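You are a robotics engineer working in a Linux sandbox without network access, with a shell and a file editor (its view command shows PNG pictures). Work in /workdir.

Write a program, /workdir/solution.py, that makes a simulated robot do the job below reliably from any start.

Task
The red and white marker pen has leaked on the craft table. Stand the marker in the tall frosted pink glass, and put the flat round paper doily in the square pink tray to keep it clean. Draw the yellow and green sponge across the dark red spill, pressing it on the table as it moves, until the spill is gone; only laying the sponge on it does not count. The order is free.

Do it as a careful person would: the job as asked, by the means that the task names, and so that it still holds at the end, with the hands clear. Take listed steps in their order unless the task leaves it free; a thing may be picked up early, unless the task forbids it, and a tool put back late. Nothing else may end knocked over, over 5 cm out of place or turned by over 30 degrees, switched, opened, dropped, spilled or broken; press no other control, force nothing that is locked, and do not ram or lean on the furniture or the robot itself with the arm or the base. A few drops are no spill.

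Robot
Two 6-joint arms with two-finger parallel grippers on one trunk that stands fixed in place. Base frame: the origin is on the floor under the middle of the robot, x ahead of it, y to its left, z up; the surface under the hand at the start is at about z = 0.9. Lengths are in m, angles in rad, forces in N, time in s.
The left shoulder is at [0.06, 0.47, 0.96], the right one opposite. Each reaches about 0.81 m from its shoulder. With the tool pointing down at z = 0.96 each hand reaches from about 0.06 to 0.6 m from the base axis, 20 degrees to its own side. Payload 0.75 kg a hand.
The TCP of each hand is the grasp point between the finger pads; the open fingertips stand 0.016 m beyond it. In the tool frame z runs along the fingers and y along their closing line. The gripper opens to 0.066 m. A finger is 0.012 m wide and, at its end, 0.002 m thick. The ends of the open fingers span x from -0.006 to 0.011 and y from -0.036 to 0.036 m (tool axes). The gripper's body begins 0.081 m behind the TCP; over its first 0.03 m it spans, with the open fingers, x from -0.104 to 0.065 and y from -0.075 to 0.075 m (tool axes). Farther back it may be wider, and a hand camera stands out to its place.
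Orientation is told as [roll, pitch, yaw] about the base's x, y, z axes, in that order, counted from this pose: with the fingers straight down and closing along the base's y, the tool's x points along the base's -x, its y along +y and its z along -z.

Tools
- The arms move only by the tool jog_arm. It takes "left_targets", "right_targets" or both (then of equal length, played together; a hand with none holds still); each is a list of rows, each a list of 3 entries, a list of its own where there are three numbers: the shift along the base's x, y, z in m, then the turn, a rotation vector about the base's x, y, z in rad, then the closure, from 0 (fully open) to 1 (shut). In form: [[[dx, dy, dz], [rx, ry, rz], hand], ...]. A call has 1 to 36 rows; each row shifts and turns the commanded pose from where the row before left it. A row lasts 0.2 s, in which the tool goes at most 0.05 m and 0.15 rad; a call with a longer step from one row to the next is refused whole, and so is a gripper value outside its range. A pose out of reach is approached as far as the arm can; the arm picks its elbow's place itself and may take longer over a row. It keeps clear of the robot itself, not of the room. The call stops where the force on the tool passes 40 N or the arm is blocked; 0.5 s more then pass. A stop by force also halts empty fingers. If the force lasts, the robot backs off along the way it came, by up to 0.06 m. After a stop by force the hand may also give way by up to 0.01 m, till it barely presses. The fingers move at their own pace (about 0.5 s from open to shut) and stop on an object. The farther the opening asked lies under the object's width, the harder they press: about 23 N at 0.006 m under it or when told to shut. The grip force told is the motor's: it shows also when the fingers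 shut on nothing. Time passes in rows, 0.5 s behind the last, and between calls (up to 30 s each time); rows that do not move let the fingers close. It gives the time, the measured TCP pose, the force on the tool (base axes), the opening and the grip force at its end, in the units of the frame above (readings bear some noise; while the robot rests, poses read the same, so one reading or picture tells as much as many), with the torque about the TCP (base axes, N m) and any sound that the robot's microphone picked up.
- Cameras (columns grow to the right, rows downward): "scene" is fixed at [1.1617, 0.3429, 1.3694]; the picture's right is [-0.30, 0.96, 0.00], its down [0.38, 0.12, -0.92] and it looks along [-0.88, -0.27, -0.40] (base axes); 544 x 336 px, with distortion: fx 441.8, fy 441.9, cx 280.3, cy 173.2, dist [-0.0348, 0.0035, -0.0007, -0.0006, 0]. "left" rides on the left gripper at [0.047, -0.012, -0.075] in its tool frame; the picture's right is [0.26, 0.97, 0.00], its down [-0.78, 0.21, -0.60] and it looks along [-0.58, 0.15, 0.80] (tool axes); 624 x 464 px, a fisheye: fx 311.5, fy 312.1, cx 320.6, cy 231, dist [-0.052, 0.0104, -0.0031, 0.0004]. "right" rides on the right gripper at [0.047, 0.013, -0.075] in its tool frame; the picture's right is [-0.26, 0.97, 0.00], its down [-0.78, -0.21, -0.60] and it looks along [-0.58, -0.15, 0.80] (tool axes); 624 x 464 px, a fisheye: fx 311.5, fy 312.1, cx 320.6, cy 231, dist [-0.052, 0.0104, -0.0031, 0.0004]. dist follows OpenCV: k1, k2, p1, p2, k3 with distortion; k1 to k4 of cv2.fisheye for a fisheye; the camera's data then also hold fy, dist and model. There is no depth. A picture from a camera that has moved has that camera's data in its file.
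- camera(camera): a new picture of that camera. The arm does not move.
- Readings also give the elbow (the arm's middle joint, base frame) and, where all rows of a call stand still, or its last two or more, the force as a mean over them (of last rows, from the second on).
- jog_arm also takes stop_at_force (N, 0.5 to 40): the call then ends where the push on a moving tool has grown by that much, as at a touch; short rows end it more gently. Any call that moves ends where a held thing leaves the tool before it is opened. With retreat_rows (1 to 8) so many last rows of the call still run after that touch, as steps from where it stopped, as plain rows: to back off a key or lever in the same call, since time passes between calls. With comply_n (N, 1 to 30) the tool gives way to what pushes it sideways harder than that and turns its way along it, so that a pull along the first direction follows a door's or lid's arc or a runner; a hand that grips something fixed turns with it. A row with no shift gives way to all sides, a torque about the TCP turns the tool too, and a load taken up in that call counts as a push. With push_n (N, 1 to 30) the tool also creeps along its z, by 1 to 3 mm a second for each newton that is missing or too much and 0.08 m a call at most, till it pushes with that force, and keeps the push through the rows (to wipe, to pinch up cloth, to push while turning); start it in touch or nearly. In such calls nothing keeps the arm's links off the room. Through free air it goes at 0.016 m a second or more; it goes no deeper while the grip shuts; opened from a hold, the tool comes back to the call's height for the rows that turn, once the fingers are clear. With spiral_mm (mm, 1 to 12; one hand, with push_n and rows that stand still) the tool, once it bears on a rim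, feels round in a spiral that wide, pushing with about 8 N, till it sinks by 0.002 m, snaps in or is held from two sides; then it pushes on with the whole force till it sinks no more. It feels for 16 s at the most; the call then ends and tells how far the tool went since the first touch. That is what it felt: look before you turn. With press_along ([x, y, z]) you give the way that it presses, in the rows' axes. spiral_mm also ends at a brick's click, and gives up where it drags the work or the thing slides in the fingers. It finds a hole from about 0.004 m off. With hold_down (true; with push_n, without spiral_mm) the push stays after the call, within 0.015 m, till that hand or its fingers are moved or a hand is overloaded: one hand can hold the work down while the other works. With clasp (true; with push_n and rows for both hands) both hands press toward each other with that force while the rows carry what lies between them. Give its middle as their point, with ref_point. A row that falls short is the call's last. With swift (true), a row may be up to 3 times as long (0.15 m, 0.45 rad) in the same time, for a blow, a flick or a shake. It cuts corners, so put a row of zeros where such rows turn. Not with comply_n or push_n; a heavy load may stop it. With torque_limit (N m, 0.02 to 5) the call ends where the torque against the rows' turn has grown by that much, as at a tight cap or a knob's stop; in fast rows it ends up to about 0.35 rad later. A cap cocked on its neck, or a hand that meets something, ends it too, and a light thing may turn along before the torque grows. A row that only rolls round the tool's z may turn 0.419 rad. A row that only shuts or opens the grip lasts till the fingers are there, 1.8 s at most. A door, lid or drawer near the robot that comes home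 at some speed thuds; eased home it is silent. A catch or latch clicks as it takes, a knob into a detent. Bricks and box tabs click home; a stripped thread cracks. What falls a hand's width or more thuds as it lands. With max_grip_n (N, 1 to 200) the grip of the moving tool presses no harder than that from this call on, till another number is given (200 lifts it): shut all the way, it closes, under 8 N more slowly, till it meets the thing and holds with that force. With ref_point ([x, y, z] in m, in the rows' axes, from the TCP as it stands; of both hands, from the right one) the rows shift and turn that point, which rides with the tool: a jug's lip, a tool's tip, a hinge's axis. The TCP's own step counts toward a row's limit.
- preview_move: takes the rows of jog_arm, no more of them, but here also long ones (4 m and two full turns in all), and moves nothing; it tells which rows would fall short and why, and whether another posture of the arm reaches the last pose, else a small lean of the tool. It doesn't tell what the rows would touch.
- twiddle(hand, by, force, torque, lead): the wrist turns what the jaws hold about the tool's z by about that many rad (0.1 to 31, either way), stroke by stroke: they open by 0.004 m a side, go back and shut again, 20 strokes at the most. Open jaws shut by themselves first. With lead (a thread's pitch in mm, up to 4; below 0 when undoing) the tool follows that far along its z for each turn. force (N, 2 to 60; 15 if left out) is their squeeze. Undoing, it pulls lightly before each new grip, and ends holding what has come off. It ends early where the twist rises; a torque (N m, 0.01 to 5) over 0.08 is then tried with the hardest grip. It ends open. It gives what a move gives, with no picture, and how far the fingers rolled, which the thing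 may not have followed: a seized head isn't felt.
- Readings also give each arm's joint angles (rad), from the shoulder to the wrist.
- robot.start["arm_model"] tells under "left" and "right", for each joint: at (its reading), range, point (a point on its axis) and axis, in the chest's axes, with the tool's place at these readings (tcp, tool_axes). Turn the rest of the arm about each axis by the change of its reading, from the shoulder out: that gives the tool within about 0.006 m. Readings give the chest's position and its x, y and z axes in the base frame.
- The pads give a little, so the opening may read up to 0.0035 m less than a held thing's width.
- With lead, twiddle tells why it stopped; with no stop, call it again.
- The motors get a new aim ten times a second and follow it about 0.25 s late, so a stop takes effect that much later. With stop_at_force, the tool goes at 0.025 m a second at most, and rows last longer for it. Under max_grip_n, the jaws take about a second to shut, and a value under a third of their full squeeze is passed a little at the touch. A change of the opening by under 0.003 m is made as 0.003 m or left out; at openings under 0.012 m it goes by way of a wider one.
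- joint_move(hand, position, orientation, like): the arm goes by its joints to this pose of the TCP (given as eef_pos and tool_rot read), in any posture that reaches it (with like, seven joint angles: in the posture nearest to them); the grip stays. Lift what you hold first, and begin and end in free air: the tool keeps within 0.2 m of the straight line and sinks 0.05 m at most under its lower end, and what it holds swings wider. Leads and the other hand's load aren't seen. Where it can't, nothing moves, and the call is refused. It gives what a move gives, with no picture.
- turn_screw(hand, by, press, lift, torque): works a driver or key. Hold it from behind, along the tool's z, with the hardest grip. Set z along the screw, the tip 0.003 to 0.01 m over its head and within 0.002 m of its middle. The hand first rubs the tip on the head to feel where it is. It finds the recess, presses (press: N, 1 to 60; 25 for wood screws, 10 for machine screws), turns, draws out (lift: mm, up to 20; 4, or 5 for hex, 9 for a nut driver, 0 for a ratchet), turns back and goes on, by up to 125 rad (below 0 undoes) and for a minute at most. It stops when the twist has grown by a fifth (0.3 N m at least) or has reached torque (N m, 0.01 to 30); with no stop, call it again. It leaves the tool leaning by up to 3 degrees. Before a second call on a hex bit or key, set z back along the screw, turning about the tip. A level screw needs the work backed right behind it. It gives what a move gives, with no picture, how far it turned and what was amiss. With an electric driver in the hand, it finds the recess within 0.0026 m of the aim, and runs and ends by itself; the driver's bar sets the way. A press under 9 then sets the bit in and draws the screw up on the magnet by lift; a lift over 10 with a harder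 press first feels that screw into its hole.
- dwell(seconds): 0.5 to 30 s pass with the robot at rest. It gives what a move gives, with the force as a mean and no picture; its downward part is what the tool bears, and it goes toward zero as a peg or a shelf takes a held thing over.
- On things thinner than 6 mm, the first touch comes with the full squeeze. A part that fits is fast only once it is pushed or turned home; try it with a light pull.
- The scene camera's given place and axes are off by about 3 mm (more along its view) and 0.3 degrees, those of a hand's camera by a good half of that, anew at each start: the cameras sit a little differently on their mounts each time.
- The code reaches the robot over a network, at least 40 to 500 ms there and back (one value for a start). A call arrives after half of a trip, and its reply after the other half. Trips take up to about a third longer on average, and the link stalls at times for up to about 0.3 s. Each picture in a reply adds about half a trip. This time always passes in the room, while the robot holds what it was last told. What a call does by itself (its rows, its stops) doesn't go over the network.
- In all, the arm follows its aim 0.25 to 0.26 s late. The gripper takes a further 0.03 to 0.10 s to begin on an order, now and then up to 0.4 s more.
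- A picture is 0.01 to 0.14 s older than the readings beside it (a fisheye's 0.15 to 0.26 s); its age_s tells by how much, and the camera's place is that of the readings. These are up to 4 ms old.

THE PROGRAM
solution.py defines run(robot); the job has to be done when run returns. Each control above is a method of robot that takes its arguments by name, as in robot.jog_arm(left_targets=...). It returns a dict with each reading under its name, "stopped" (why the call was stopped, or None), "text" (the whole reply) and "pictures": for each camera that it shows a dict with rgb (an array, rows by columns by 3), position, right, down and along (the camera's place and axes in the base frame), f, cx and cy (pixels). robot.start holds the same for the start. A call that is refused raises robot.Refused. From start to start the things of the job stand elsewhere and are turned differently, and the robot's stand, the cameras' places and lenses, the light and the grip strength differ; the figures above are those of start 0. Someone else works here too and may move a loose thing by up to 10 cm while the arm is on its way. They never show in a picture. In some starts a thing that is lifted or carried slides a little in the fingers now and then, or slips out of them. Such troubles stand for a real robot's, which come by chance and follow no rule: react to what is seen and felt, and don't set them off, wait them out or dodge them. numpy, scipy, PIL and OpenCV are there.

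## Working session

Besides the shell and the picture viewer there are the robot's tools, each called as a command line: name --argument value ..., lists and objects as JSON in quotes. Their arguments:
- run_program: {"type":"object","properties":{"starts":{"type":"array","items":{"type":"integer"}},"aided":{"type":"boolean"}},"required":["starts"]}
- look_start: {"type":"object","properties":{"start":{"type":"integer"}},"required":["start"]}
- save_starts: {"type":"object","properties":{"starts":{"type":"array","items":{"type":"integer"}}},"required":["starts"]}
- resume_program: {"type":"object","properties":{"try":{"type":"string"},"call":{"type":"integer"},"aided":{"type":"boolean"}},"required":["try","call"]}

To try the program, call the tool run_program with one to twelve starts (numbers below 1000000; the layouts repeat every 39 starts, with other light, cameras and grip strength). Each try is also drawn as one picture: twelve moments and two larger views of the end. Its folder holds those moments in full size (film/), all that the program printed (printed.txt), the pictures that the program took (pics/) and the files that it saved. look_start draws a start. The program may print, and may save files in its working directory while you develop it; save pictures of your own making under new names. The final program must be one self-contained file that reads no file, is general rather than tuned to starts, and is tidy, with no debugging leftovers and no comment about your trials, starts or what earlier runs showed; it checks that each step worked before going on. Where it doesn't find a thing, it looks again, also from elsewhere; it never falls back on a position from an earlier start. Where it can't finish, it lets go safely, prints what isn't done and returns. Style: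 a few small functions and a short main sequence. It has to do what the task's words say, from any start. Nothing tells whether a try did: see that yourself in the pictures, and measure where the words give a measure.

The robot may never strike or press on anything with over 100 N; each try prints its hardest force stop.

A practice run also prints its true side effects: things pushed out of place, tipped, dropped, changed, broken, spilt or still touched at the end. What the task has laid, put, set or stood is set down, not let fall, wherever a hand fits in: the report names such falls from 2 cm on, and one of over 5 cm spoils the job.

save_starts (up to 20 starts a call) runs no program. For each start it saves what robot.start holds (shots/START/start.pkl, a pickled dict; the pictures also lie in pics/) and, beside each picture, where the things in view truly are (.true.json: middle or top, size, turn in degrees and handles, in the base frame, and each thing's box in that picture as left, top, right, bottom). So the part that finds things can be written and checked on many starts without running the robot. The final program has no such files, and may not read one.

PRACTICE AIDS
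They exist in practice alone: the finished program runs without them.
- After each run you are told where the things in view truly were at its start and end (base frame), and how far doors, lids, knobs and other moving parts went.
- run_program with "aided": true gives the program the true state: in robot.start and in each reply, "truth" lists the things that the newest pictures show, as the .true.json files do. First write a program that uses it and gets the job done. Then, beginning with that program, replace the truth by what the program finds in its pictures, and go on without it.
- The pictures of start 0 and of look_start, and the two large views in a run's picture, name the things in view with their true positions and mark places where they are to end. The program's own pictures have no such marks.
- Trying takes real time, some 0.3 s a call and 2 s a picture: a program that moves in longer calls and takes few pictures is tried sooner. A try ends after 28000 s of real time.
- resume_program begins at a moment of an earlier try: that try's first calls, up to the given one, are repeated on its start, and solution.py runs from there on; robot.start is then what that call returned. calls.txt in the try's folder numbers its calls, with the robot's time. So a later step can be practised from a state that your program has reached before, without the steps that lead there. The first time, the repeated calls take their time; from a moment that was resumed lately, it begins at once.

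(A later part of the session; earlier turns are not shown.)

View /workdir/pics/v.png

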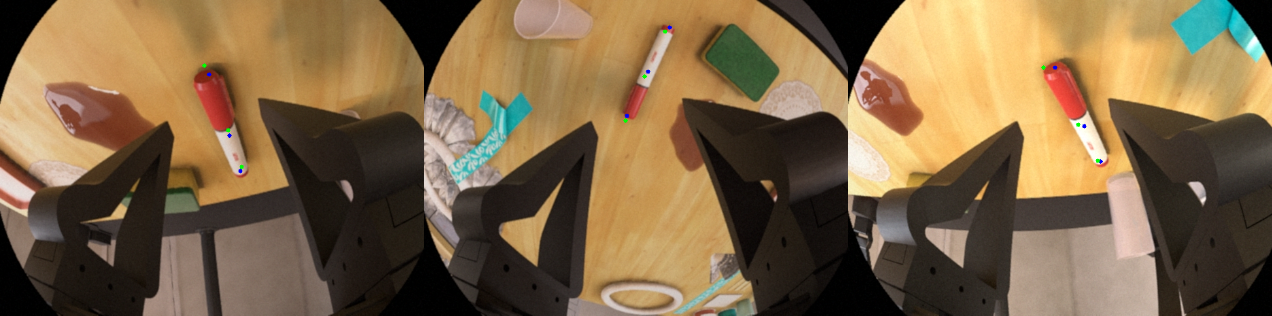

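```bash
cd /workdir; cat mk.sh; wc -l src/*; cat src/a_core.py
```

```text
#!/bin/bash
cd /workdir; cat src/a_core.py src/b_find.py src/c_plan.py src/d_steps.py src/e_doily.py ${1:+src/y_emb.py src/x_lib.py} src/${1:-x_main}.py src/z_log.py > solution.py; python3 -c "import solution"
  304 src/a_core.py
  160 src/b_find.py
  194 src/c_plan.py
  340 src/d_steps.py
  253 src/e_doily.py
   34 src/x_e1.py
   24 src/x_e10.py
   18 src/x_e11.py
   23 src/x_e12.py
   15 src/x_e13.py
   10 src/x_e14.py
   10 src/x_e15.py
   31 src/x_e2.py
   48 src/x_e3.py
   33 src/x_e4.py
    9 src/x_e5.py
    9 src/x_e6.py
   18 src/x_e7.py
   30 src/x_e8.py
   15 src/x_e9.py
   19 src/x_lib.py
   32 src/x_main.py
    9 src/x_survey.py
   12 src/y_emb.py
   55 src/z_log.py
 1705 total
"""Stand the marker in the glass, wipe up the spill, and lay the doily in the tray."""
import itertools
from collections import namedtuple

import cv2
import numpy as np
from scipy import ndimage
from scipy.optimize import least_squares, minimize
from scipy.spatial.transform import Rotation

TABLE, PLATFORM = 0.9, 0.833  # heights of the table and of the board that bears the arms
UP = np.array([0.0, 0.0, 1.0])
SIDES = {"left": 1, "right": -1}
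UPPER_ARM, FOREARM, HAND, ELBOW_BEND = 0.3058, 0.3, 0.2, 0.196
LOWEST, HIGHEST = np.array([(-2.9, 2.9), (-1.2, 1.15), (0.75, 2.8), (-2.8, 2.8), (0.25, 2.1), (-2.95, 2.95)]).T  # joints
FULL_OPENING, FINGERTIP = 0.066, 0.016


class Failed(Exception):
    """A step did not work; the text says why."""


# ---------------------------------------------------------------- geometry

def turn(x, y, z):
    return Rotation.from_rotvec([x, y, z]).as_matrix()


def toward(heading):
    return np.array([np.cos(heading), np.sin(heading), 0.0])


def bearing(vector):
    return np.arctan2(vector[1], vector[0])


def angle(start, end):
    """The turn about the vertical from one direction to another."""
    return (bearing(end) - bearing(start) + np.pi) % (2 * np.pi) - np.pi


def at_height(point, z):
    return np.array([point[0], point[1], z])


def attitude(heading, lean=0.0, roll=0.0):
    """Tool axes: fingers down, leaning their tips to the heading, rolled about themselves."""
    return turn(0, 0, heading) @ turn(0, np.pi - lean, 0) @ turn(0, 0, roll)


def shoulder(side):
    return np.array([0.06, 0.47 * SIDES[side], 0.96])


def forward(side, q):
    """Position and axes of the tool at these joint angles."""
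    upper = Rotation.from_euler("ZY", [q[0], q[1] + ELBOW_BEND]).as_matrix()
    fore = Rotation.from_euler("ZY", [q[0], q[1] + q[2]]).as_matrix()
    axes = fore @ Rotation.from_euler("ZYZ", q[3:]).as_matrix()
    return shoulder(side) + UPPER_ARM * upper[:, 2] + FOREARM * fore[:, 2] + HAND * axes[:, 2], axes


def inverse(side, position, axes, least_bend=0.0):
    """Joint angles that bring the tool to this pose, or as near as it gets with the elbow bent that much."""
    wrist = position - HAND * axes[:, 2] - shoulder(side)
    cosine = (wrist @ wrist - UPPER_ARM ** 2 - FOREARM ** 2) / (2 * UPPER_ARM * FOREARM)
    elbow = max(np.arccos(np.clip(cosine, -1, 1)), least_bend)
    lift = (np.arctan2(np.hypot(*wrist[:2]), wrist[2])
            - np.arctan2(FOREARM * np.sin(elbow), UPPER_ARM + FOREARM * np.cos(elbow)))
    fore = Rotation.from_euler("ZY", [bearing(wrist), lift + elbow]).as_matrix()
    hand = Rotation.from_matrix(fore.T @ axes).as_euler("ZYZ")
    return np.r_[bearing(wrist), lift - ELBOW_BEND, elbow + ELBOW_BEND, hand]


def ease(side, position, axes):
    """How far this pose keeps from the arm's limits, in rad; below zero it is out of reach."""
    q = inverse(side, position, axes)
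    return min(*(q - LOWEST), *(HIGHEST - q))


# ---------------------------------------------------------------- arms and cameras

class Arm:
    """One arm, moved in true coordinates once its errors are known."""

    def __init__(self, robot, side):
        self.robot, self.side, self.reading = robot, side, robot.start
        self.errors = np.zeros(12)  # six joint zeros, then the camera's shift and turn on its mount
        self.opening, self.parked = FULL_OPENING, False
        self.held, self.source = None, None  # the name of the thing in the hand, and the pose it was taken at
        self.load = []  # balls (x, y, z, radius) in the tool's axes that fill that thing

    def joints(self):
        axes = Rotation.from_euler("xyz", self.reading[self.side + "_tool_rot"]).as_matrix() @ attitude(0)
        return inverse(self.side, np.array(self.reading[self.side + "_eef_pos"]), axes)

    def pose(self):
        return forward(self.side, self.joints() + self.errors[:6])

    def width(self):
        return self.reading[self.side + "_grip_width"]

    def holding(self):
        """Shut fingers hold something if a gap is left; parted ones, if they press."""
        return self.reading[self.side + "_finger_force"] > 4 if self.opening else self.width() > 0.0006

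    def play(self, rows):
        """Run rows of shifts and turns; false if they were cut short because a thing gave way but is still held."""
        self.parked = False
        for first in range(0, len(rows), 36):
            targets = [[shift.tolist(), spin.tolist(), 1 - self.opening / FULL_OPENING]
                       for shift, spin in rows[first:first + 36]]
            self.reading = self.robot.jog_arm(**{self.side + "_targets": targets})
            if stop := self.reading["stopped"]:
                if "left the tool" in stop and self.holding():
                    return False
                raise Failed(f"the {self.side} arm {stop}")
        return True

    def move(self, position, axes=None, step=0.04):
        """Go straight to a pose, turning the hand the way that its joints allow."""
        axes = self.pose()[1] if axes is None else axes
        first, last = self.joints(), inverse(self.side, np.array(position), axes, 0.55) - self.errors[:6]
        last = np.clip(last, LOWEST - 0.05, HIGHEST + 0.05)
        shift = forward(self.side, last)[0] - forward(self.side, first)[0]
        for count in itertools.count(int(np.linalg.norm(shift) / step) + 1):
            way = Rotation.from_matrix([forward(self.side, q)[1] for q in np.linspace(first, last, count + 1)])
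            spins = way[1:] * way[:-1].inv()
            if spins.magnitude().max() < 0.13:
                break
        if not self.play([(shift / count, spin) for spin in spins.as_rotvec()]):
            self.move(position, axes, step)

    def settle(self, position, axes=None, within=0.003, step=0.02):
        """Move, then correct what the soft joints have left over, unless the hand has come to bear on something."""
        axes = self.pose()[1] if axes is None else axes
        for _ in range(5):
            self.move(position, axes, step)
            if np.linalg.norm(self.pose()[0] - position) < within or self.reading[self.side + "_contact_force"][2] > 17:
                break

    def shift(self, by, step=0.02):
        self.move(self.pose()[0] + by, step=step)

    def rest(self, rows=2):
        self.play([(np.zeros(3), np.zeros(3))] * rows)

    def open(self, opening=FULL_OPENING):
        self.opening = opening
        self.rest(4)

    def take(self, name, points, radius, opening=0.0):
        """Close the fingers on a thing, which balls of this radius round these points fill."""
        self.open(opening)
        if not self.holding():
            raise Failed(f"the fingers missed the {name}")
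        self.held, self.source = name, self.pose()
        self.load = [(*point, radius) for point in (np.array(points) - self.source[0]) @ self.source[1]]

    def press(self, position, axes):
        """Bear on the table with the fingers shut."""
        self.open(0)
        self.settle(position + 0.006 * UP, axes)
        self.shift(-0.017 * UP, step=0.005)

    def park(self):
        if not self.parked:
            self.move(at_height(self.pose()[0], max(self.pose()[0][2], 1.12)))
            self.move((0.28, 0.45 * SIDES[self.side], 1.2), attitude(0))
            self.parked = True

    def look(self):
        self.rest()
        return View(self, self.robot.camera(camera=self.side)["pictures"][self.side])


class View:
    """A picture of a hand's camera, placed by the arm's present calibration."""

    def __init__(self, arm, picture):
        self.arm, self.rgb, self.joints = arm, np.ascontiguousarray(picture["rgb"]), arm.joints()
        self.focal, self.middle = np.array([picture["f"], picture["fy"]]), np.array([picture["cx"], picture["cy"]])
        self.distortion = np.array(picture["dist"], float)
        position, axes = forward(arm.side, self.joints)
        told = np.array([picture["right"], picture["down"], picture["along"]]).T
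        self.mount = axes.T @ (picture["position"] - position), Rotation.from_matrix(axes.T @ told).as_matrix()
        self.free, self.colours = self.unhidden(), None

    def pose(self, errors=None):
        errors = self.arm.errors if errors is None else errors
        position, axes = forward(self.arm.side, self.joints + errors[:6])
        return position + axes @ (self.mount[0] + errors[6:9]), axes @ turn(*errors[9:]) @ self.mount[1]

    def pixels(self, points, errors=None):
        place, axes = self.pose(errors)
        local = (np.asarray(points) - place) @ axes
        radius = np.hypot(local[..., 0], local[..., 1]) + 1e-9
        slant = np.minimum(np.arctan2(radius, local[..., 2]), 1.5)
        bent = slant * np.polyval([*self.distortion[::-1], 1], slant ** 2)
        return local[..., :2] * (bent / radius)[..., None] * self.focal + self.middle

    def unhidden(self):
        """The part of the picture that lies within the lens and is covered neither by a finger nor by the load."""
        position, axes = forward(self.arm.side, self.joints + self.arm.errors[:6])
        free = np.zeros(self.rgb.shape[:2], np.uint8)
        cv2.circle(free, tuple(self.middle.astype(int).tolist()), int(self.focal[0]), 1, -1)
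        for sign in (-1, 1):
            corners = np.array([(x, sign * (self.arm.width() / 2 + y), z)
                                for z, xs, ys in ((0.019, (-0.008, 0.013), (-0.002, 0.005)),
                                                  (-0.04, (-0.012, 0.022), (-0.003, 0.034)),
                                                  (-0.08, (-0.012, 0.022), (-0.003, 0.06)))
                                for x in xs for y in ys])
            for a, b, c in itertools.combinations(corners, 3):
                rim = np.concatenate([np.linspace(p, q, 6) for p, q in ((a, b), (b, c), (c, a))])
                cv2.fillPoly(free, [self.pixels(position + rim @ axes.T).astype(np.int32)], 0)
        free |= cv2.erode((self.rgb[..., 0] > 160).astype(np.uint8), np.ones((7, 7)))  # the fingers are dark
        for *middle, radius in self.arm.load:
            size = self.focal[0] * radius / np.linalg.norm(middle - self.mount[0])
            cv2.circle(free, tuple(self.pixels(position + axes @ middle).astype(int).tolist()), int(size), 0, -1)
        return free

    def sample(self, image, points):
        """The image's values where these points (rows by columns by 3) show in it."""
        where = self.pixels(points).astype(np.float32)
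        return cv2.remap(image, where[..., 0], where[..., 1], cv2.INTER_LINEAR)


def grid(low, high, pitch, z=TABLE):
    x, y = np.meshgrid(np.arange(low[0], high[0], pitch), np.arange(low[1], high[1], pitch), indexing="ij")
    return np.dstack([x, y, np.full_like(x, z)])


# ---------------------------------------------------------------- calibration

def landmarks(view):
    """Marks on the table top: their places, descriptors and rays in the camera's axes."""
    points = grid((0.2, -0.75), (0.85, 0.75), 0.0013)
    place, axes = view.pose()
    grey = cv2.cvtColor(view.sample(view.rgb, points), cv2.COLOR_RGB2GRAY)
    near = np.sum((points - place) ** 2, axis=2) < place[2] - TABLE
    usable = cv2.erode((view.sample(view.free, points) & (grey > 70) & near).astype(np.uint8), np.ones((15, 15)))
    sift = cv2.SIFT_create(contrastThreshold=0.008, edgeThreshold=12)
    upright = {mark.pt: cv2.KeyPoint(*mark.pt, mark.size, 0, mark.response, mark.octave)
               for mark in sift.detect(grey, usable) if mark.size < 25}
    marks, descriptors = sift.compute(grey, list(upright.values()))
    spots = points[0, 0] + 0.0013 * np.array([(mark.pt[1], mark.pt[0], 0) for mark in marks]).reshape(-1, 3)
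    return spots[:, :2], descriptors, (spots - place) @ axes


def shared_rays(one, other):
    """Pairs of rays to marks that both pictures show."""
    if min(len(one[0]), len(other[0])) < 10:
        return np.zeros((0, 2, 3))
    allowed = np.linalg.norm(one[0][:, None] - other[0], axis=2) < 0.1
    matches = cv2.BFMatcher().knnMatch(one[1], other[1], 2, allowed.astype(np.uint8))
    pairs = np.array([(m[0].queryIdx, m[0].trainIdx) for m in matches
                      if len(m) == 2 and m[0].distance < min(0.8 * m[1].distance, 330)])
    if len(pairs) >= 10:
        fits = cv2.findHomography(one[0][pairs[:, 0]], other[0][pairs[:, 1]], cv2.RANSAC, 0.002)[1]
        pairs = pairs[fits[:, 0] > 0] if fits is not None else []
    if len(pairs) < 10:
        return np.zeros((0, 2, 3))
    pairs = pairs[::len(pairs) // 40 + 1]
    return np.stack([one[2][pairs[:, 0]], other[2][pairs[:, 1]]], axis=1)


def calibrate(arms, views):
    """Fit the arms' errors so that all pictures agree on the table; returns the misfit in pixels."""
    marks = [landmarks(view) for view in views]
    shared = {(i, j): shared_rays(marks[i], marks[j]) for i, j in itertools.combinations(range(len(views)), 2)}
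    rays = np.concatenate(list(shared.values()))
    owners = np.repeat(list(shared), [len(pairs) for pairs in shared.values()], axis=0)
    spread = np.tile([0.014, 0.006, 0.006, 0.04, 0.04, 0.04, *[0.0012] * 3, *[0.003] * 3], len(arms))
    if len(rays) < 100:
        return np.inf

    def misfit(errors):
        poses = [view.pose(errors.reshape(-1, 12)[arms.index(view.arm)]) for view in views]
        places, axes = (np.array(part)[owners] for part in zip(*poses))
        sight = np.einsum("nkij,nkj->nki", axes, rays)
        sight *= ((TABLE - places[..., 2]) / sight[..., 2])[..., None]
        blur = np.linalg.norm(sight, axis=2) ** 1.5 / np.sqrt(places[..., 2] - TABLE) / views[0].focal[0]
        return (np.diff(places + sight, axis=1)[:, 0, :2] / np.hypot(*blur.T)[:, None]).ravel()

    errors, weights = np.zeros(len(spread)), 1.0
    for tolerance in (20, 5, 2, 1, 1):
        weights = 0.3 / np.hypot(1, misfit(errors) / tolerance)
        errors = least_squares(lambda e: np.r_[weights * misfit(e), e / spread], errors, x_scale=spread).x
    for arm, own in zip(arms, errors.reshape(-1, 12)):
        arm.errors = own
    return np.median(np.abs(misfit(errors)))


def survey(arm, lower=0.0):
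    """Pictures of this arm's half of the table, from postures that show up its errors."""
    sign, views = SIDES[arm.side], []
    for x, y, z, heading, lean in ((0.25, 0.40, 1.20, 0.0, 0.0), (0.43, 0.42, 1.17, 0.0, 0.2),
                                   (0.40, 0.33, 1.15, -1.7, -0.3), (0.40, 0.17, 1.13, -0.3, 0.25),
                                   (0.27, 0.10, 1.14, 0.0, 0.0), (0.37, 0.04, 1.10, -1.2, 0.35),
                                   (0.36, 0.17, 1.17, 1.2, -0.5), (0.33, 0.28, 1.19, 1.5, -1.1)):
        arm.move((x, sign * y, z - lower), attitude(sign * heading, lean))
        views.append(arm.look())
    arm.park()
    return views
```

```bash
cd /workdir; cat src/b_find.py src/c_plan.py
```

```text
# ---------------------------------------------------------------- finding things

def ramp(value, low, high):
    return np.clip((value - low) / (high - low), 0, 1)


def colours(rgb):
    """How much each pixel belongs to each kind of surface, from 0 to 1."""
    smooth = cv2.GaussianBlur(rgb.astype(np.float32), (0, 0), 0.8) + 5
    red, yellow = np.log(smooth[..., 0] / smooth[..., 1]), np.log(smooth[..., 1] / smooth[..., 2])
    tint, lit = yellow - red, ramp(smooth[..., 0], 80, 120)
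    wood = ramp(tint, 0.05, 0.17) * ramp(red, -0.15, -0.05) * lit
    neutral = ramp(red, 0.32, 0.2) * ramp(red, -0.15, -0.05) * lit
    inky = ramp(yellow - 0.5 * red, -0.14, -0.06)
    detail = np.abs(np.log(smooth[..., 1] / cv2.GaussianBlur(smooth[..., 1], (0, 0), 1.8)))
    return {"wood": wood,
            "green": ramp(red, -0.05, -0.25) * ramp(yellow, 0.08, 0.2),
            "red": ramp(red, 0.3, 0.55) * (1 - inky),
            "rosy": ramp(red, 0.18, 0.33) * ramp(tint, 0.05, -0.03),
            "ink": ramp(red, 0.3, 0.42) * inky * ramp(smooth[..., 1], 150, 120),
            "pink": ramp(red, 0.08, 0.2) * ramp(tint, 0.05, -0.03) * lit,
            "white": ramp(np.log(np.abs(red) + 0.05), -0.6, -3) * lit,
            "lace": ramp(cv2.GaussianBlur(detail, (0, 0), 2), 0.004, 0.01),
            "pale": neutral * ramp(tint, 0.17, 0.05),
            "frosted": neutral * ramp(tint / np.median(np.r_[tint[wood > 0.9], 0.25]), 0.8, 0.25)}


def evidence(views, kind, points):
    """Whether the pictures show that kind of surface at these points: 1 yes, -1 no, 0 not seen."""
    total, weights = 0.0, 0.02
    for view in views:
        if view.colours is None:
            view.colours = colours(view.rgb)
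        sight = view.pose()[0] - points
        steep = np.clip(sight[..., 2] / np.linalg.norm(sight, axis=2), 0, 1)
        weight = view.sample(view.free, points) * steep ** 3
        total, weights = total + weight * (2 * view.sample(view.colours[kind], points) - 1), weights + weight
    return total / weights


def line(start, end, count=8):
    return np.linspace(start, end, count)


def ring(radius, count=24):
    return radius * np.array([toward(a)[:2] for a in np.linspace(0, 2 * np.pi, count, endpoint=False)])


def box(half_length, half_width):
    """Points on the straight sides of a rectangle."""
    half = np.concatenate([line((-0.7 * half_length, half_width), (0.7 * half_length, half_width), 6),
                           line((half_length, -0.7 * half_width), (half_length, 0.7 * half_width), 6)])
    return np.concatenate([half, -half])


# What each thing looks like: (kind of surface, height over the table, weight, points in its own axes).
LOOKS = {
    "marker": [("red", 0.009, 1.5, line((0.03, 0), (0.064, 0))), ("pale", 0.009, 1, line((-0.05, 0), (0.018, 0))),
               ("red", 0.009, 0.3, line((-0.064, 0), (-0.061, 0), 2)),
               ("wood", 0.009, -1, box(0.065, 0.006)), ("wood", 0.009, 1.5, box(0.071, 0.012))],
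    "sponge": [("green", 0.029, 1, box(0.042, 0.027)), ("green", 0.029, 0.5, box(0.025, 0.012)),
               ("green", 0.029, -1, box(0.048, 0.033))],
    "tray": [("pink", 0.021, 1, box(0.096, 0.096)), ("wood", 0.021, -0.5, box(0.096, 0.096)),
             ("pink", 0.021, -1, box(0.104, 0.104)), ("wood", 0.004, -0.5, box(0.05, 0.05))],
    "doily": [("pale", 0, 1, ring(0.077, 36)), ("pale", 0, 0.5, ring(0.045)), ("wood", 0, 1.5, ring(0.087, 36))],
    "glass": [("frosted", z, sign * weight, ring(radius - sign * 0.002)) for sign in (1, -1)
              for z, radius, weight in ((0.003, 0.02, 1), (0.06, 0.023, 1), (0.115, 0.026, 3))],
    "laid doily": [("lace", 0.004, 1, ring(0.037)), ("lace", 0.004, 1, ring(0.06)), ("lace", 0.004, -2, ring(0.022)),
                   ("white", 0.004, 1, ring(0.075, 36)), ("white", 0.004, -1, ring(0.087, 36))],
    "standing marker": [("rosy", 0.138, 1, ring(0.004))],
}
SIZES = {"marker": (0.068, 0.009, 0.018, 0.005), "sponge": (0.045, 0.03, 0.032, 0.005),
         "tray": (0.1, 0.1, 0.022, 0.015), "doily": (0.085, 0.085, 0.001, 0.085),
         "glass": (0.026, 0.026, 0.115, 0.026), "standing marker": (0.015, 0.015, 0.142, 0.015)}
DOILY_RADIUS = SIZES["doily"][0]
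SYMMETRY = {"marker": 2 * np.pi, "sponge": np.pi, "tray": np.pi / 2}
WORKSPACE = np.array([0.2, -0.62]), np.array([0.66, 0.56])


class Thing:
    """A thing's pose on the table; fit is the share of its looks that was found there."""

    def __init__(self, name, place, yaw=0.0, fit=1.0):
        self.name, self.place, self.yaw, self.fit = name, at_height(place, TABLE), yaw, fit

    def local(self, points):
        return (np.asarray(points) - self.place) @ turn(0, 0, self.yaw)

    def gap(self, points):
        """The distance of points from this thing, taken as an upright box with round corners."""
        half_length, half_width, height, corner = SIZES[self.name]
        local = self.local(points)
        beyond = np.abs(local[..., :2]) - (half_length - corner, half_width - corner)
        aside = np.linalg.norm(np.maximum(beyond, 0), axis=-1) + np.minimum(beyond.max(axis=-1), 0) - corner
        above = local[..., 2] - height
        return np.where(above > 0, np.hypot(np.maximum(aside, 0), above), aside)

    def footprint(self):
        points = grid(self.place - 0.14, self.place + 0.14, 0.005).reshape(-1, 3)
        return points[self.gap(points) < 0]

    def is_near(self, other, distance, yaw):
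        return np.linalg.norm(self.place - other.place) < distance and abs(self.yaw - other.yaw) < yaw


def match(name, views, low, high, covers=(), yaw=0.0, any_yaw=True):
    """The pose in this area, turned as little as may be from this yaw, at which a thing's looks best fit."""
    pitch, corner, layers = 0.002, np.array(low[:2]) - 0.14, {}
    for kind, z in {part[:2] for part in LOOKS[name]}:
        points = grid(corner, np.array(high[:2]) + 0.14, pitch, TABLE + z)
        layers[kind, z] = evidence(views, kind, points)
        for cover in covers:
            layers[kind, z][cover.gap(points) < 0.004] = 0
    parts = [(cv2.GaussianBlur(layers[kind, z], (0, 0), 1), weight, points) for kind, z, weight, points in LOOKS[name]]

    def scores(spots, yaw):
        total = 0
        for layer, weight, points in parts:
            where = (spots[:, None] + points @ turn(0, 0, yaw)[:2, :2].T - corner) / pitch
            total += weight * ndimage.map_coordinates(layer, where.T, order=1).mean(axis=0)
        return total / sum(abs(weight) for _, weight, _ in parts)

    sweep = SYMMETRY.get(name, 0) * any_yaw
    spots = grid(low, np.array(high) + 0.001, 0.005)[..., :2].reshape(-1, 2)
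    yaws = yaw + np.arange(-sweep / 2, sweep / 2 + 0.01, 0.13)
    for step, yaw_step in ((0.0015, 0.03), (0.0004, 0.008), (0, 0)):
        fits = np.array([scores(spots, yaw) for yaw in yaws])
        which, where = np.unravel_index(fits.argmax(), fits.shape)
        spot, yaw = spots[where], yaws[which]
        spots = spot + step * np.mgrid[-4:5, -4:5].reshape(2, -1).T
        yaws = yaw + yaw_step * np.arange(-4, 5) * (name in SYMMETRY)
    return Thing(name, spot, yaw, fits.max())


def ink_spots(views, low, high, covers):
    """The points of the table top in this area that are stained."""
    points = grid(low, high, 0.002)
    stained = evidence(views, "ink", points) > 0
    for cover in covers:
        stained &= cover.gap(points) > 0.015
    labels, count = ndimage.label(ndimage.binary_opening(stained))
    return sorted((points[labels == label] for label in range(1, count + 1)), key=len, reverse=True)


def clutter(views, low, high, known):
    """The points in this area that are not bare table, leaving out the known things."""
    points = grid(low, high, 0.005)
    taken = ndimage.binary_opening(evidence(views, "wood", points) < -0.3)
    for thing in known:
        taken &= thing.gap(points) > 0.02
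    return points[taken]


def near_edge(views, y):
    """The x at which the table begins."""
    points = grid((0.17, y - 0.25), (0.38, y + 0.25), 0.001)
    wood = ndimage.gaussian_filter1d(evidence(views, "wood", points).mean(axis=1), 2, order=1, mode="nearest")
    return points[wood.argmax(), 0, 0]


# ---------------------------------------------------------------- getting about

SURE = {"marker": 0.5, "sponge": 0.5, "tray": 0.45, "doily": 0.3, "glass": 0.19}
COVERS = {"doily": ("tray", "sponge"), "glass": ("tray",)}

# A pose for the hand, the offset that it comes from, and how well it suits.
Option = namedtuple("Option", "position axes offset liking")


def bulk(arm, position, axes, load=()):
    """Balls (middles, radii) that fill the hand, its load and the forearm at this pose; the fingers come first."""
    hand = [(0.002, sign * (arm.width() / 2 + y), z, radius) for y, z, radius in
            ((0.002, 0.01, 0.008), (0.012, -0.025, 0.016), (0.02, -0.06, 0.024)) for sign in (-1, 1)]
    hand += [(0, -0.055, -0.096, 0.022), (0, 0.055, -0.096, 0.022), (0.042, 0, -0.096, 0.028), (-0.08, 0, -0.1, 0.028),
             (-0.03, 0, -0.105, 0.032), (0, 0, -0.15, 0.045), (0, 0, -HAND, 0.045), *load]
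    hand, q = np.array(hand), inverse(arm.side, position, axes)
    elbow = shoulder(arm.side) + UPPER_ARM * turn(0, 0, q[0]) @ turn(0, q[1] + ELBOW_BEND, 0) @ UP
    forearm = np.linspace(position - HAND * axes[:, 2], elbow, 5)
    return np.concatenate([position + hand[:, :3] @ axes.T, forearm]), np.r_[hand[:, 3], [0.04] * 5]


def carried(position, axes, thing, goal):
    """Where a hand that grips the thing at this pose is when the thing has come to the goal."""
    spin = turn(0, 0, goal.yaw - thing.yaw)
    return goal.place + spin @ (position - thing.place), spin @ axes


class Table:
    """The two arms, and what they have seen on the table."""

    def __init__(self, robot):
        self.left, self.right = self.arms = [Arm(robot, side) for side in SIDES]
        self.things, self.homes = {}, {}  # where the things are, and where they were when first touched
        self.edge = self.clutter = None
        self.may_cling = True  # until the doily and the sponge have been seen apart
        self.spill = self.ink = None  # the points that were stained at first, and those still to be wiped

    def survey(self, lower=0.0):
        for arm in self.arms:
            arm.park()
        return [view for arm in self.arms if not arm.held for view in survey(arm, lower)]

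    def study(self):
        """Calibrate the arms and find everything."""
        views = self.survey()
        if calibrate(self.arms, views) > 1:
            views += self.survey(0.02)
            if calibrate(self.arms, views) > 1:
                raise Failed("the arms could not be calibrated")
        for name in ("marker", "sponge", "tray", "glass", "doily"):
            self.things[name] = match(name, views, *WORKSPACE, self.covers(name))
        self.edge = near_edge(views, self.things["doily"].place[1])
        self.clutter = clutter(views, (self.edge + 0.015, -0.75), (0.8, 0.75), self.others())
        spots = ink_spots(views, (self.edge + 0.02, -0.5), (0.65, 0.5), self.others("glass", "doily"))
        if not spots:
            raise Failed("the spill was not found")
        self.spill = self.ink = spots[0]

    def nearer_arm(self, point):
        return self.left if point[1] > 0 else self.right

    def other_arm(self, arm):
        return self.left if arm is self.right else self.right

    def covers(self, name):
        return [self.things[other] for other in COVERS.get(name, ())]

    def others(self, *names):
        return [thing for name, thing in self.things.items() if name not in names]

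    def room(self, arm, poses, ignored=None, load=()):
        """The least gap that the arm leaves to the table and the things on it at these poses."""
        middles, radii = (np.array(part) for part in zip(*(bulk(arm, *pose, load) for pose in poses)))
        gaps = [np.min(thing.gap(middles) - radii) for thing in self.others("doily", arm.held, ignored)]
        ground = np.where(middles[..., 0] + radii > self.edge, TABLE, PLATFORM)
        return min(*gaps, np.min((middles[..., 2] - radii - ground)[:, 6:]))

    def travel(self, arm, position, axes, lowest=1.08):
        """With the other arm out of the way, go up, across as low as there is room for, and down to a pose."""
        self.other_arm(arm).park()
        start, first = arm.pose()
        turns = np.linspace(inverse(arm.side, start, first), inverse(arm.side, position, axes), 15)
        for z in np.arange(lowest, 1.25, 0.02):
            ends = [at_height(end, max(end[2], z)) for end in (start, position)]
            way = [(spot, forward(arm.side, q)[1]) for spot, q in zip(np.linspace(*ends, 15), turns)]
            if self.room(arm, way, load=arm.load) > 0.025:
                break
        if ends[0][2] > start[2] + 0.005:
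            arm.move(ends[0] + 0.015 * UP, first)
        arm.move(ends[1], axes)
        if ends[1][2] > position[2]:
            arm.move(position, axes)

    def looks(self, arm, point):
        """Pictures that show this point past the fingers, each from another side."""
        radial = bearing(point - shoulder(arm.side))
        for aside, least in ((0.0, -0.2), (0.8, 0.1), (-0.8, 0.1)):
            for lean, distance in itertools.product(np.arange(least, 0.8, 0.1), (0.3, 0.27, 0.33)):
                axes = attitude(radial + aside, lean)
                position = point - axes @ (0.047 - 0.2 * distance, 0, distance - 0.075)
                if ease(arm.side, position, axes) > 0.1 and position[2] > 1.08:
                    self.travel(arm, position, axes)
                    yield arm.look()
                    break

    def refit(self, name, views, reach):
        """The best fit for the thing in these pictures, within that reach of its last place."""
        last = self.things[name]
        thing = match(name, views, last.place - reach, last.place + reach, self.covers(name), last.yaw, reach > 0)
        dev("fit", thing, len(views), reach)
        return thing

    def find(self, arm, name, least=1):
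        """Look for the thing where it was, from several sides if need be, and then on the whole table."""
        for again in (False, True):
            if again:
                self.things[name] = match(name, self.survey(), *WORKSPACE, self.covers(name), self.things[name].yaw)
            views = []
            for view in self.looks(arm, self.things[name].place + UP * SIZES[name][2] / 2):
                views.append(view)
                if len(views) >= least and (thing := self.refit(name, views, 0.13)).fit > SURE[name]:
                    self.things[name] = thing
                    return thing
        raise Failed(f"the {name} was not found")

    def rate(self, arm, options, ignored=None):
        """The worth of the option that suits, is easy to reach and leaves room on the way in; and that option."""
        def worth(position, axes, offset, liking):
            slack = min(ease(arm.side, position, axes), ease(arm.side, position + offset, axes))
            way = [(position + step, axes) for step in (0 * offset, offset / 2, offset, offset + 0.05 * UP)]
            room = self.room(arm, way, ignored) if slack > 0 else 0
            return liking + min(slack, 0.25) + 20 * min(room, 0.025) if room > 0.004 else -np.inf

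        return max([(-np.inf, None)] + [(worth(*option), option) for option in options], key=lambda entry: entry[0])

    def best(self, arm, options, ignored=None):
        worth, option = self.rate(arm, options, ignored)
        if not option:
            raise Failed(f"the {arm.side} hand has no way to get there")
        dev("best", round(worth, 2), option.position, option.axes[:, 2].round(2))
        return option

    def free_place(self, name, suits):
        """The nearest place for this thing that suits and lies on bare table."""
        thing = self.things[name]
        for distance, heading in itertools.product(np.arange(0.02, 0.3, 0.015), np.arange(16) * np.pi / 8):
            goal = Thing(name, thing.place + distance * toward(heading), thing.yaw)
            if (goal.place[0] > min(self.edge + SIZES[name][0], thing.place[0] - 0.001)
                    and goal.gap(self.clutter).min() > 0.005
                    and all(other.gap(goal.footprint()).min() > 0.02 for other in self.others(name, "doily"))
                    and suits(goal)):
                return goal
        raise Failed(f"there is no free place for the {name}")

    def approach(self, arm, name, options):
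        """Stop short of the best of the thing's options, following it if it has been moved; returns that pose."""
        false_alarm = np.inf  # the fit of a close look that seemed poor though the thing had not been moved
        for _ in range(4):
            thing = self.things[name]
            position, axes, offset, _ = self.best(arm, options(thing), name)
            self.travel(arm, position + offset, axes)
            views = [arm.look()]
            here, around = self.refit(name, views, 0), self.refit(name, views, 0.05)
            if here.fit > min(max(around.fit - 0.03, SURE[name] / 2), 0.8 * false_alarm):
                if name in ("glass", "sponge") and here.fit > SURE[name]:
                    self.things[name] = here
                return carried(position, axes, thing, self.things[name])
            false_alarm = here.fit if self.find(arm, name).is_near(thing, 0.008, 0.1) else np.inf
        raise Failed(f"the {name} was not where it had been seen")

    def let_go(self, arm, opening=FULL_OPENING):
        """Open the fingers, and note where the thing they held has got to."""
        if arm.held:
            (start, first), (position, axes), thing = arm.source, arm.pose(), self.things[arm.held]
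            spin = axes @ first.T
            turned = angle(toward(thing.yaw), spin @ toward(thing.yaw))
            self.things[arm.held] = Thing(arm.held, position + spin @ (thing.place - start), thing.yaw + turned)
        arm.held, arm.load = None, []
        arm.open(opening)

    def clear_hands(self):
        """Put back whatever a hand still holds, and take the arms away."""
        for arm in self.arms:
            if arm.held and arm.holding():
                self.travel(arm, arm.source[0] + 0.03 * UP, arm.source[1], lowest=0.96)
                arm.settle(*arm.source, within=0.005, step=0.01)
            if not arm.parked:
                self.let_go(arm, min(arm.width() + 0.025, FULL_OPENING))
                if arm.pose()[0][2] < 1.06:
                    arm.shift(-0.06 * arm.pose()[1][:, 2])
                arm.open()
                arm.park()
```

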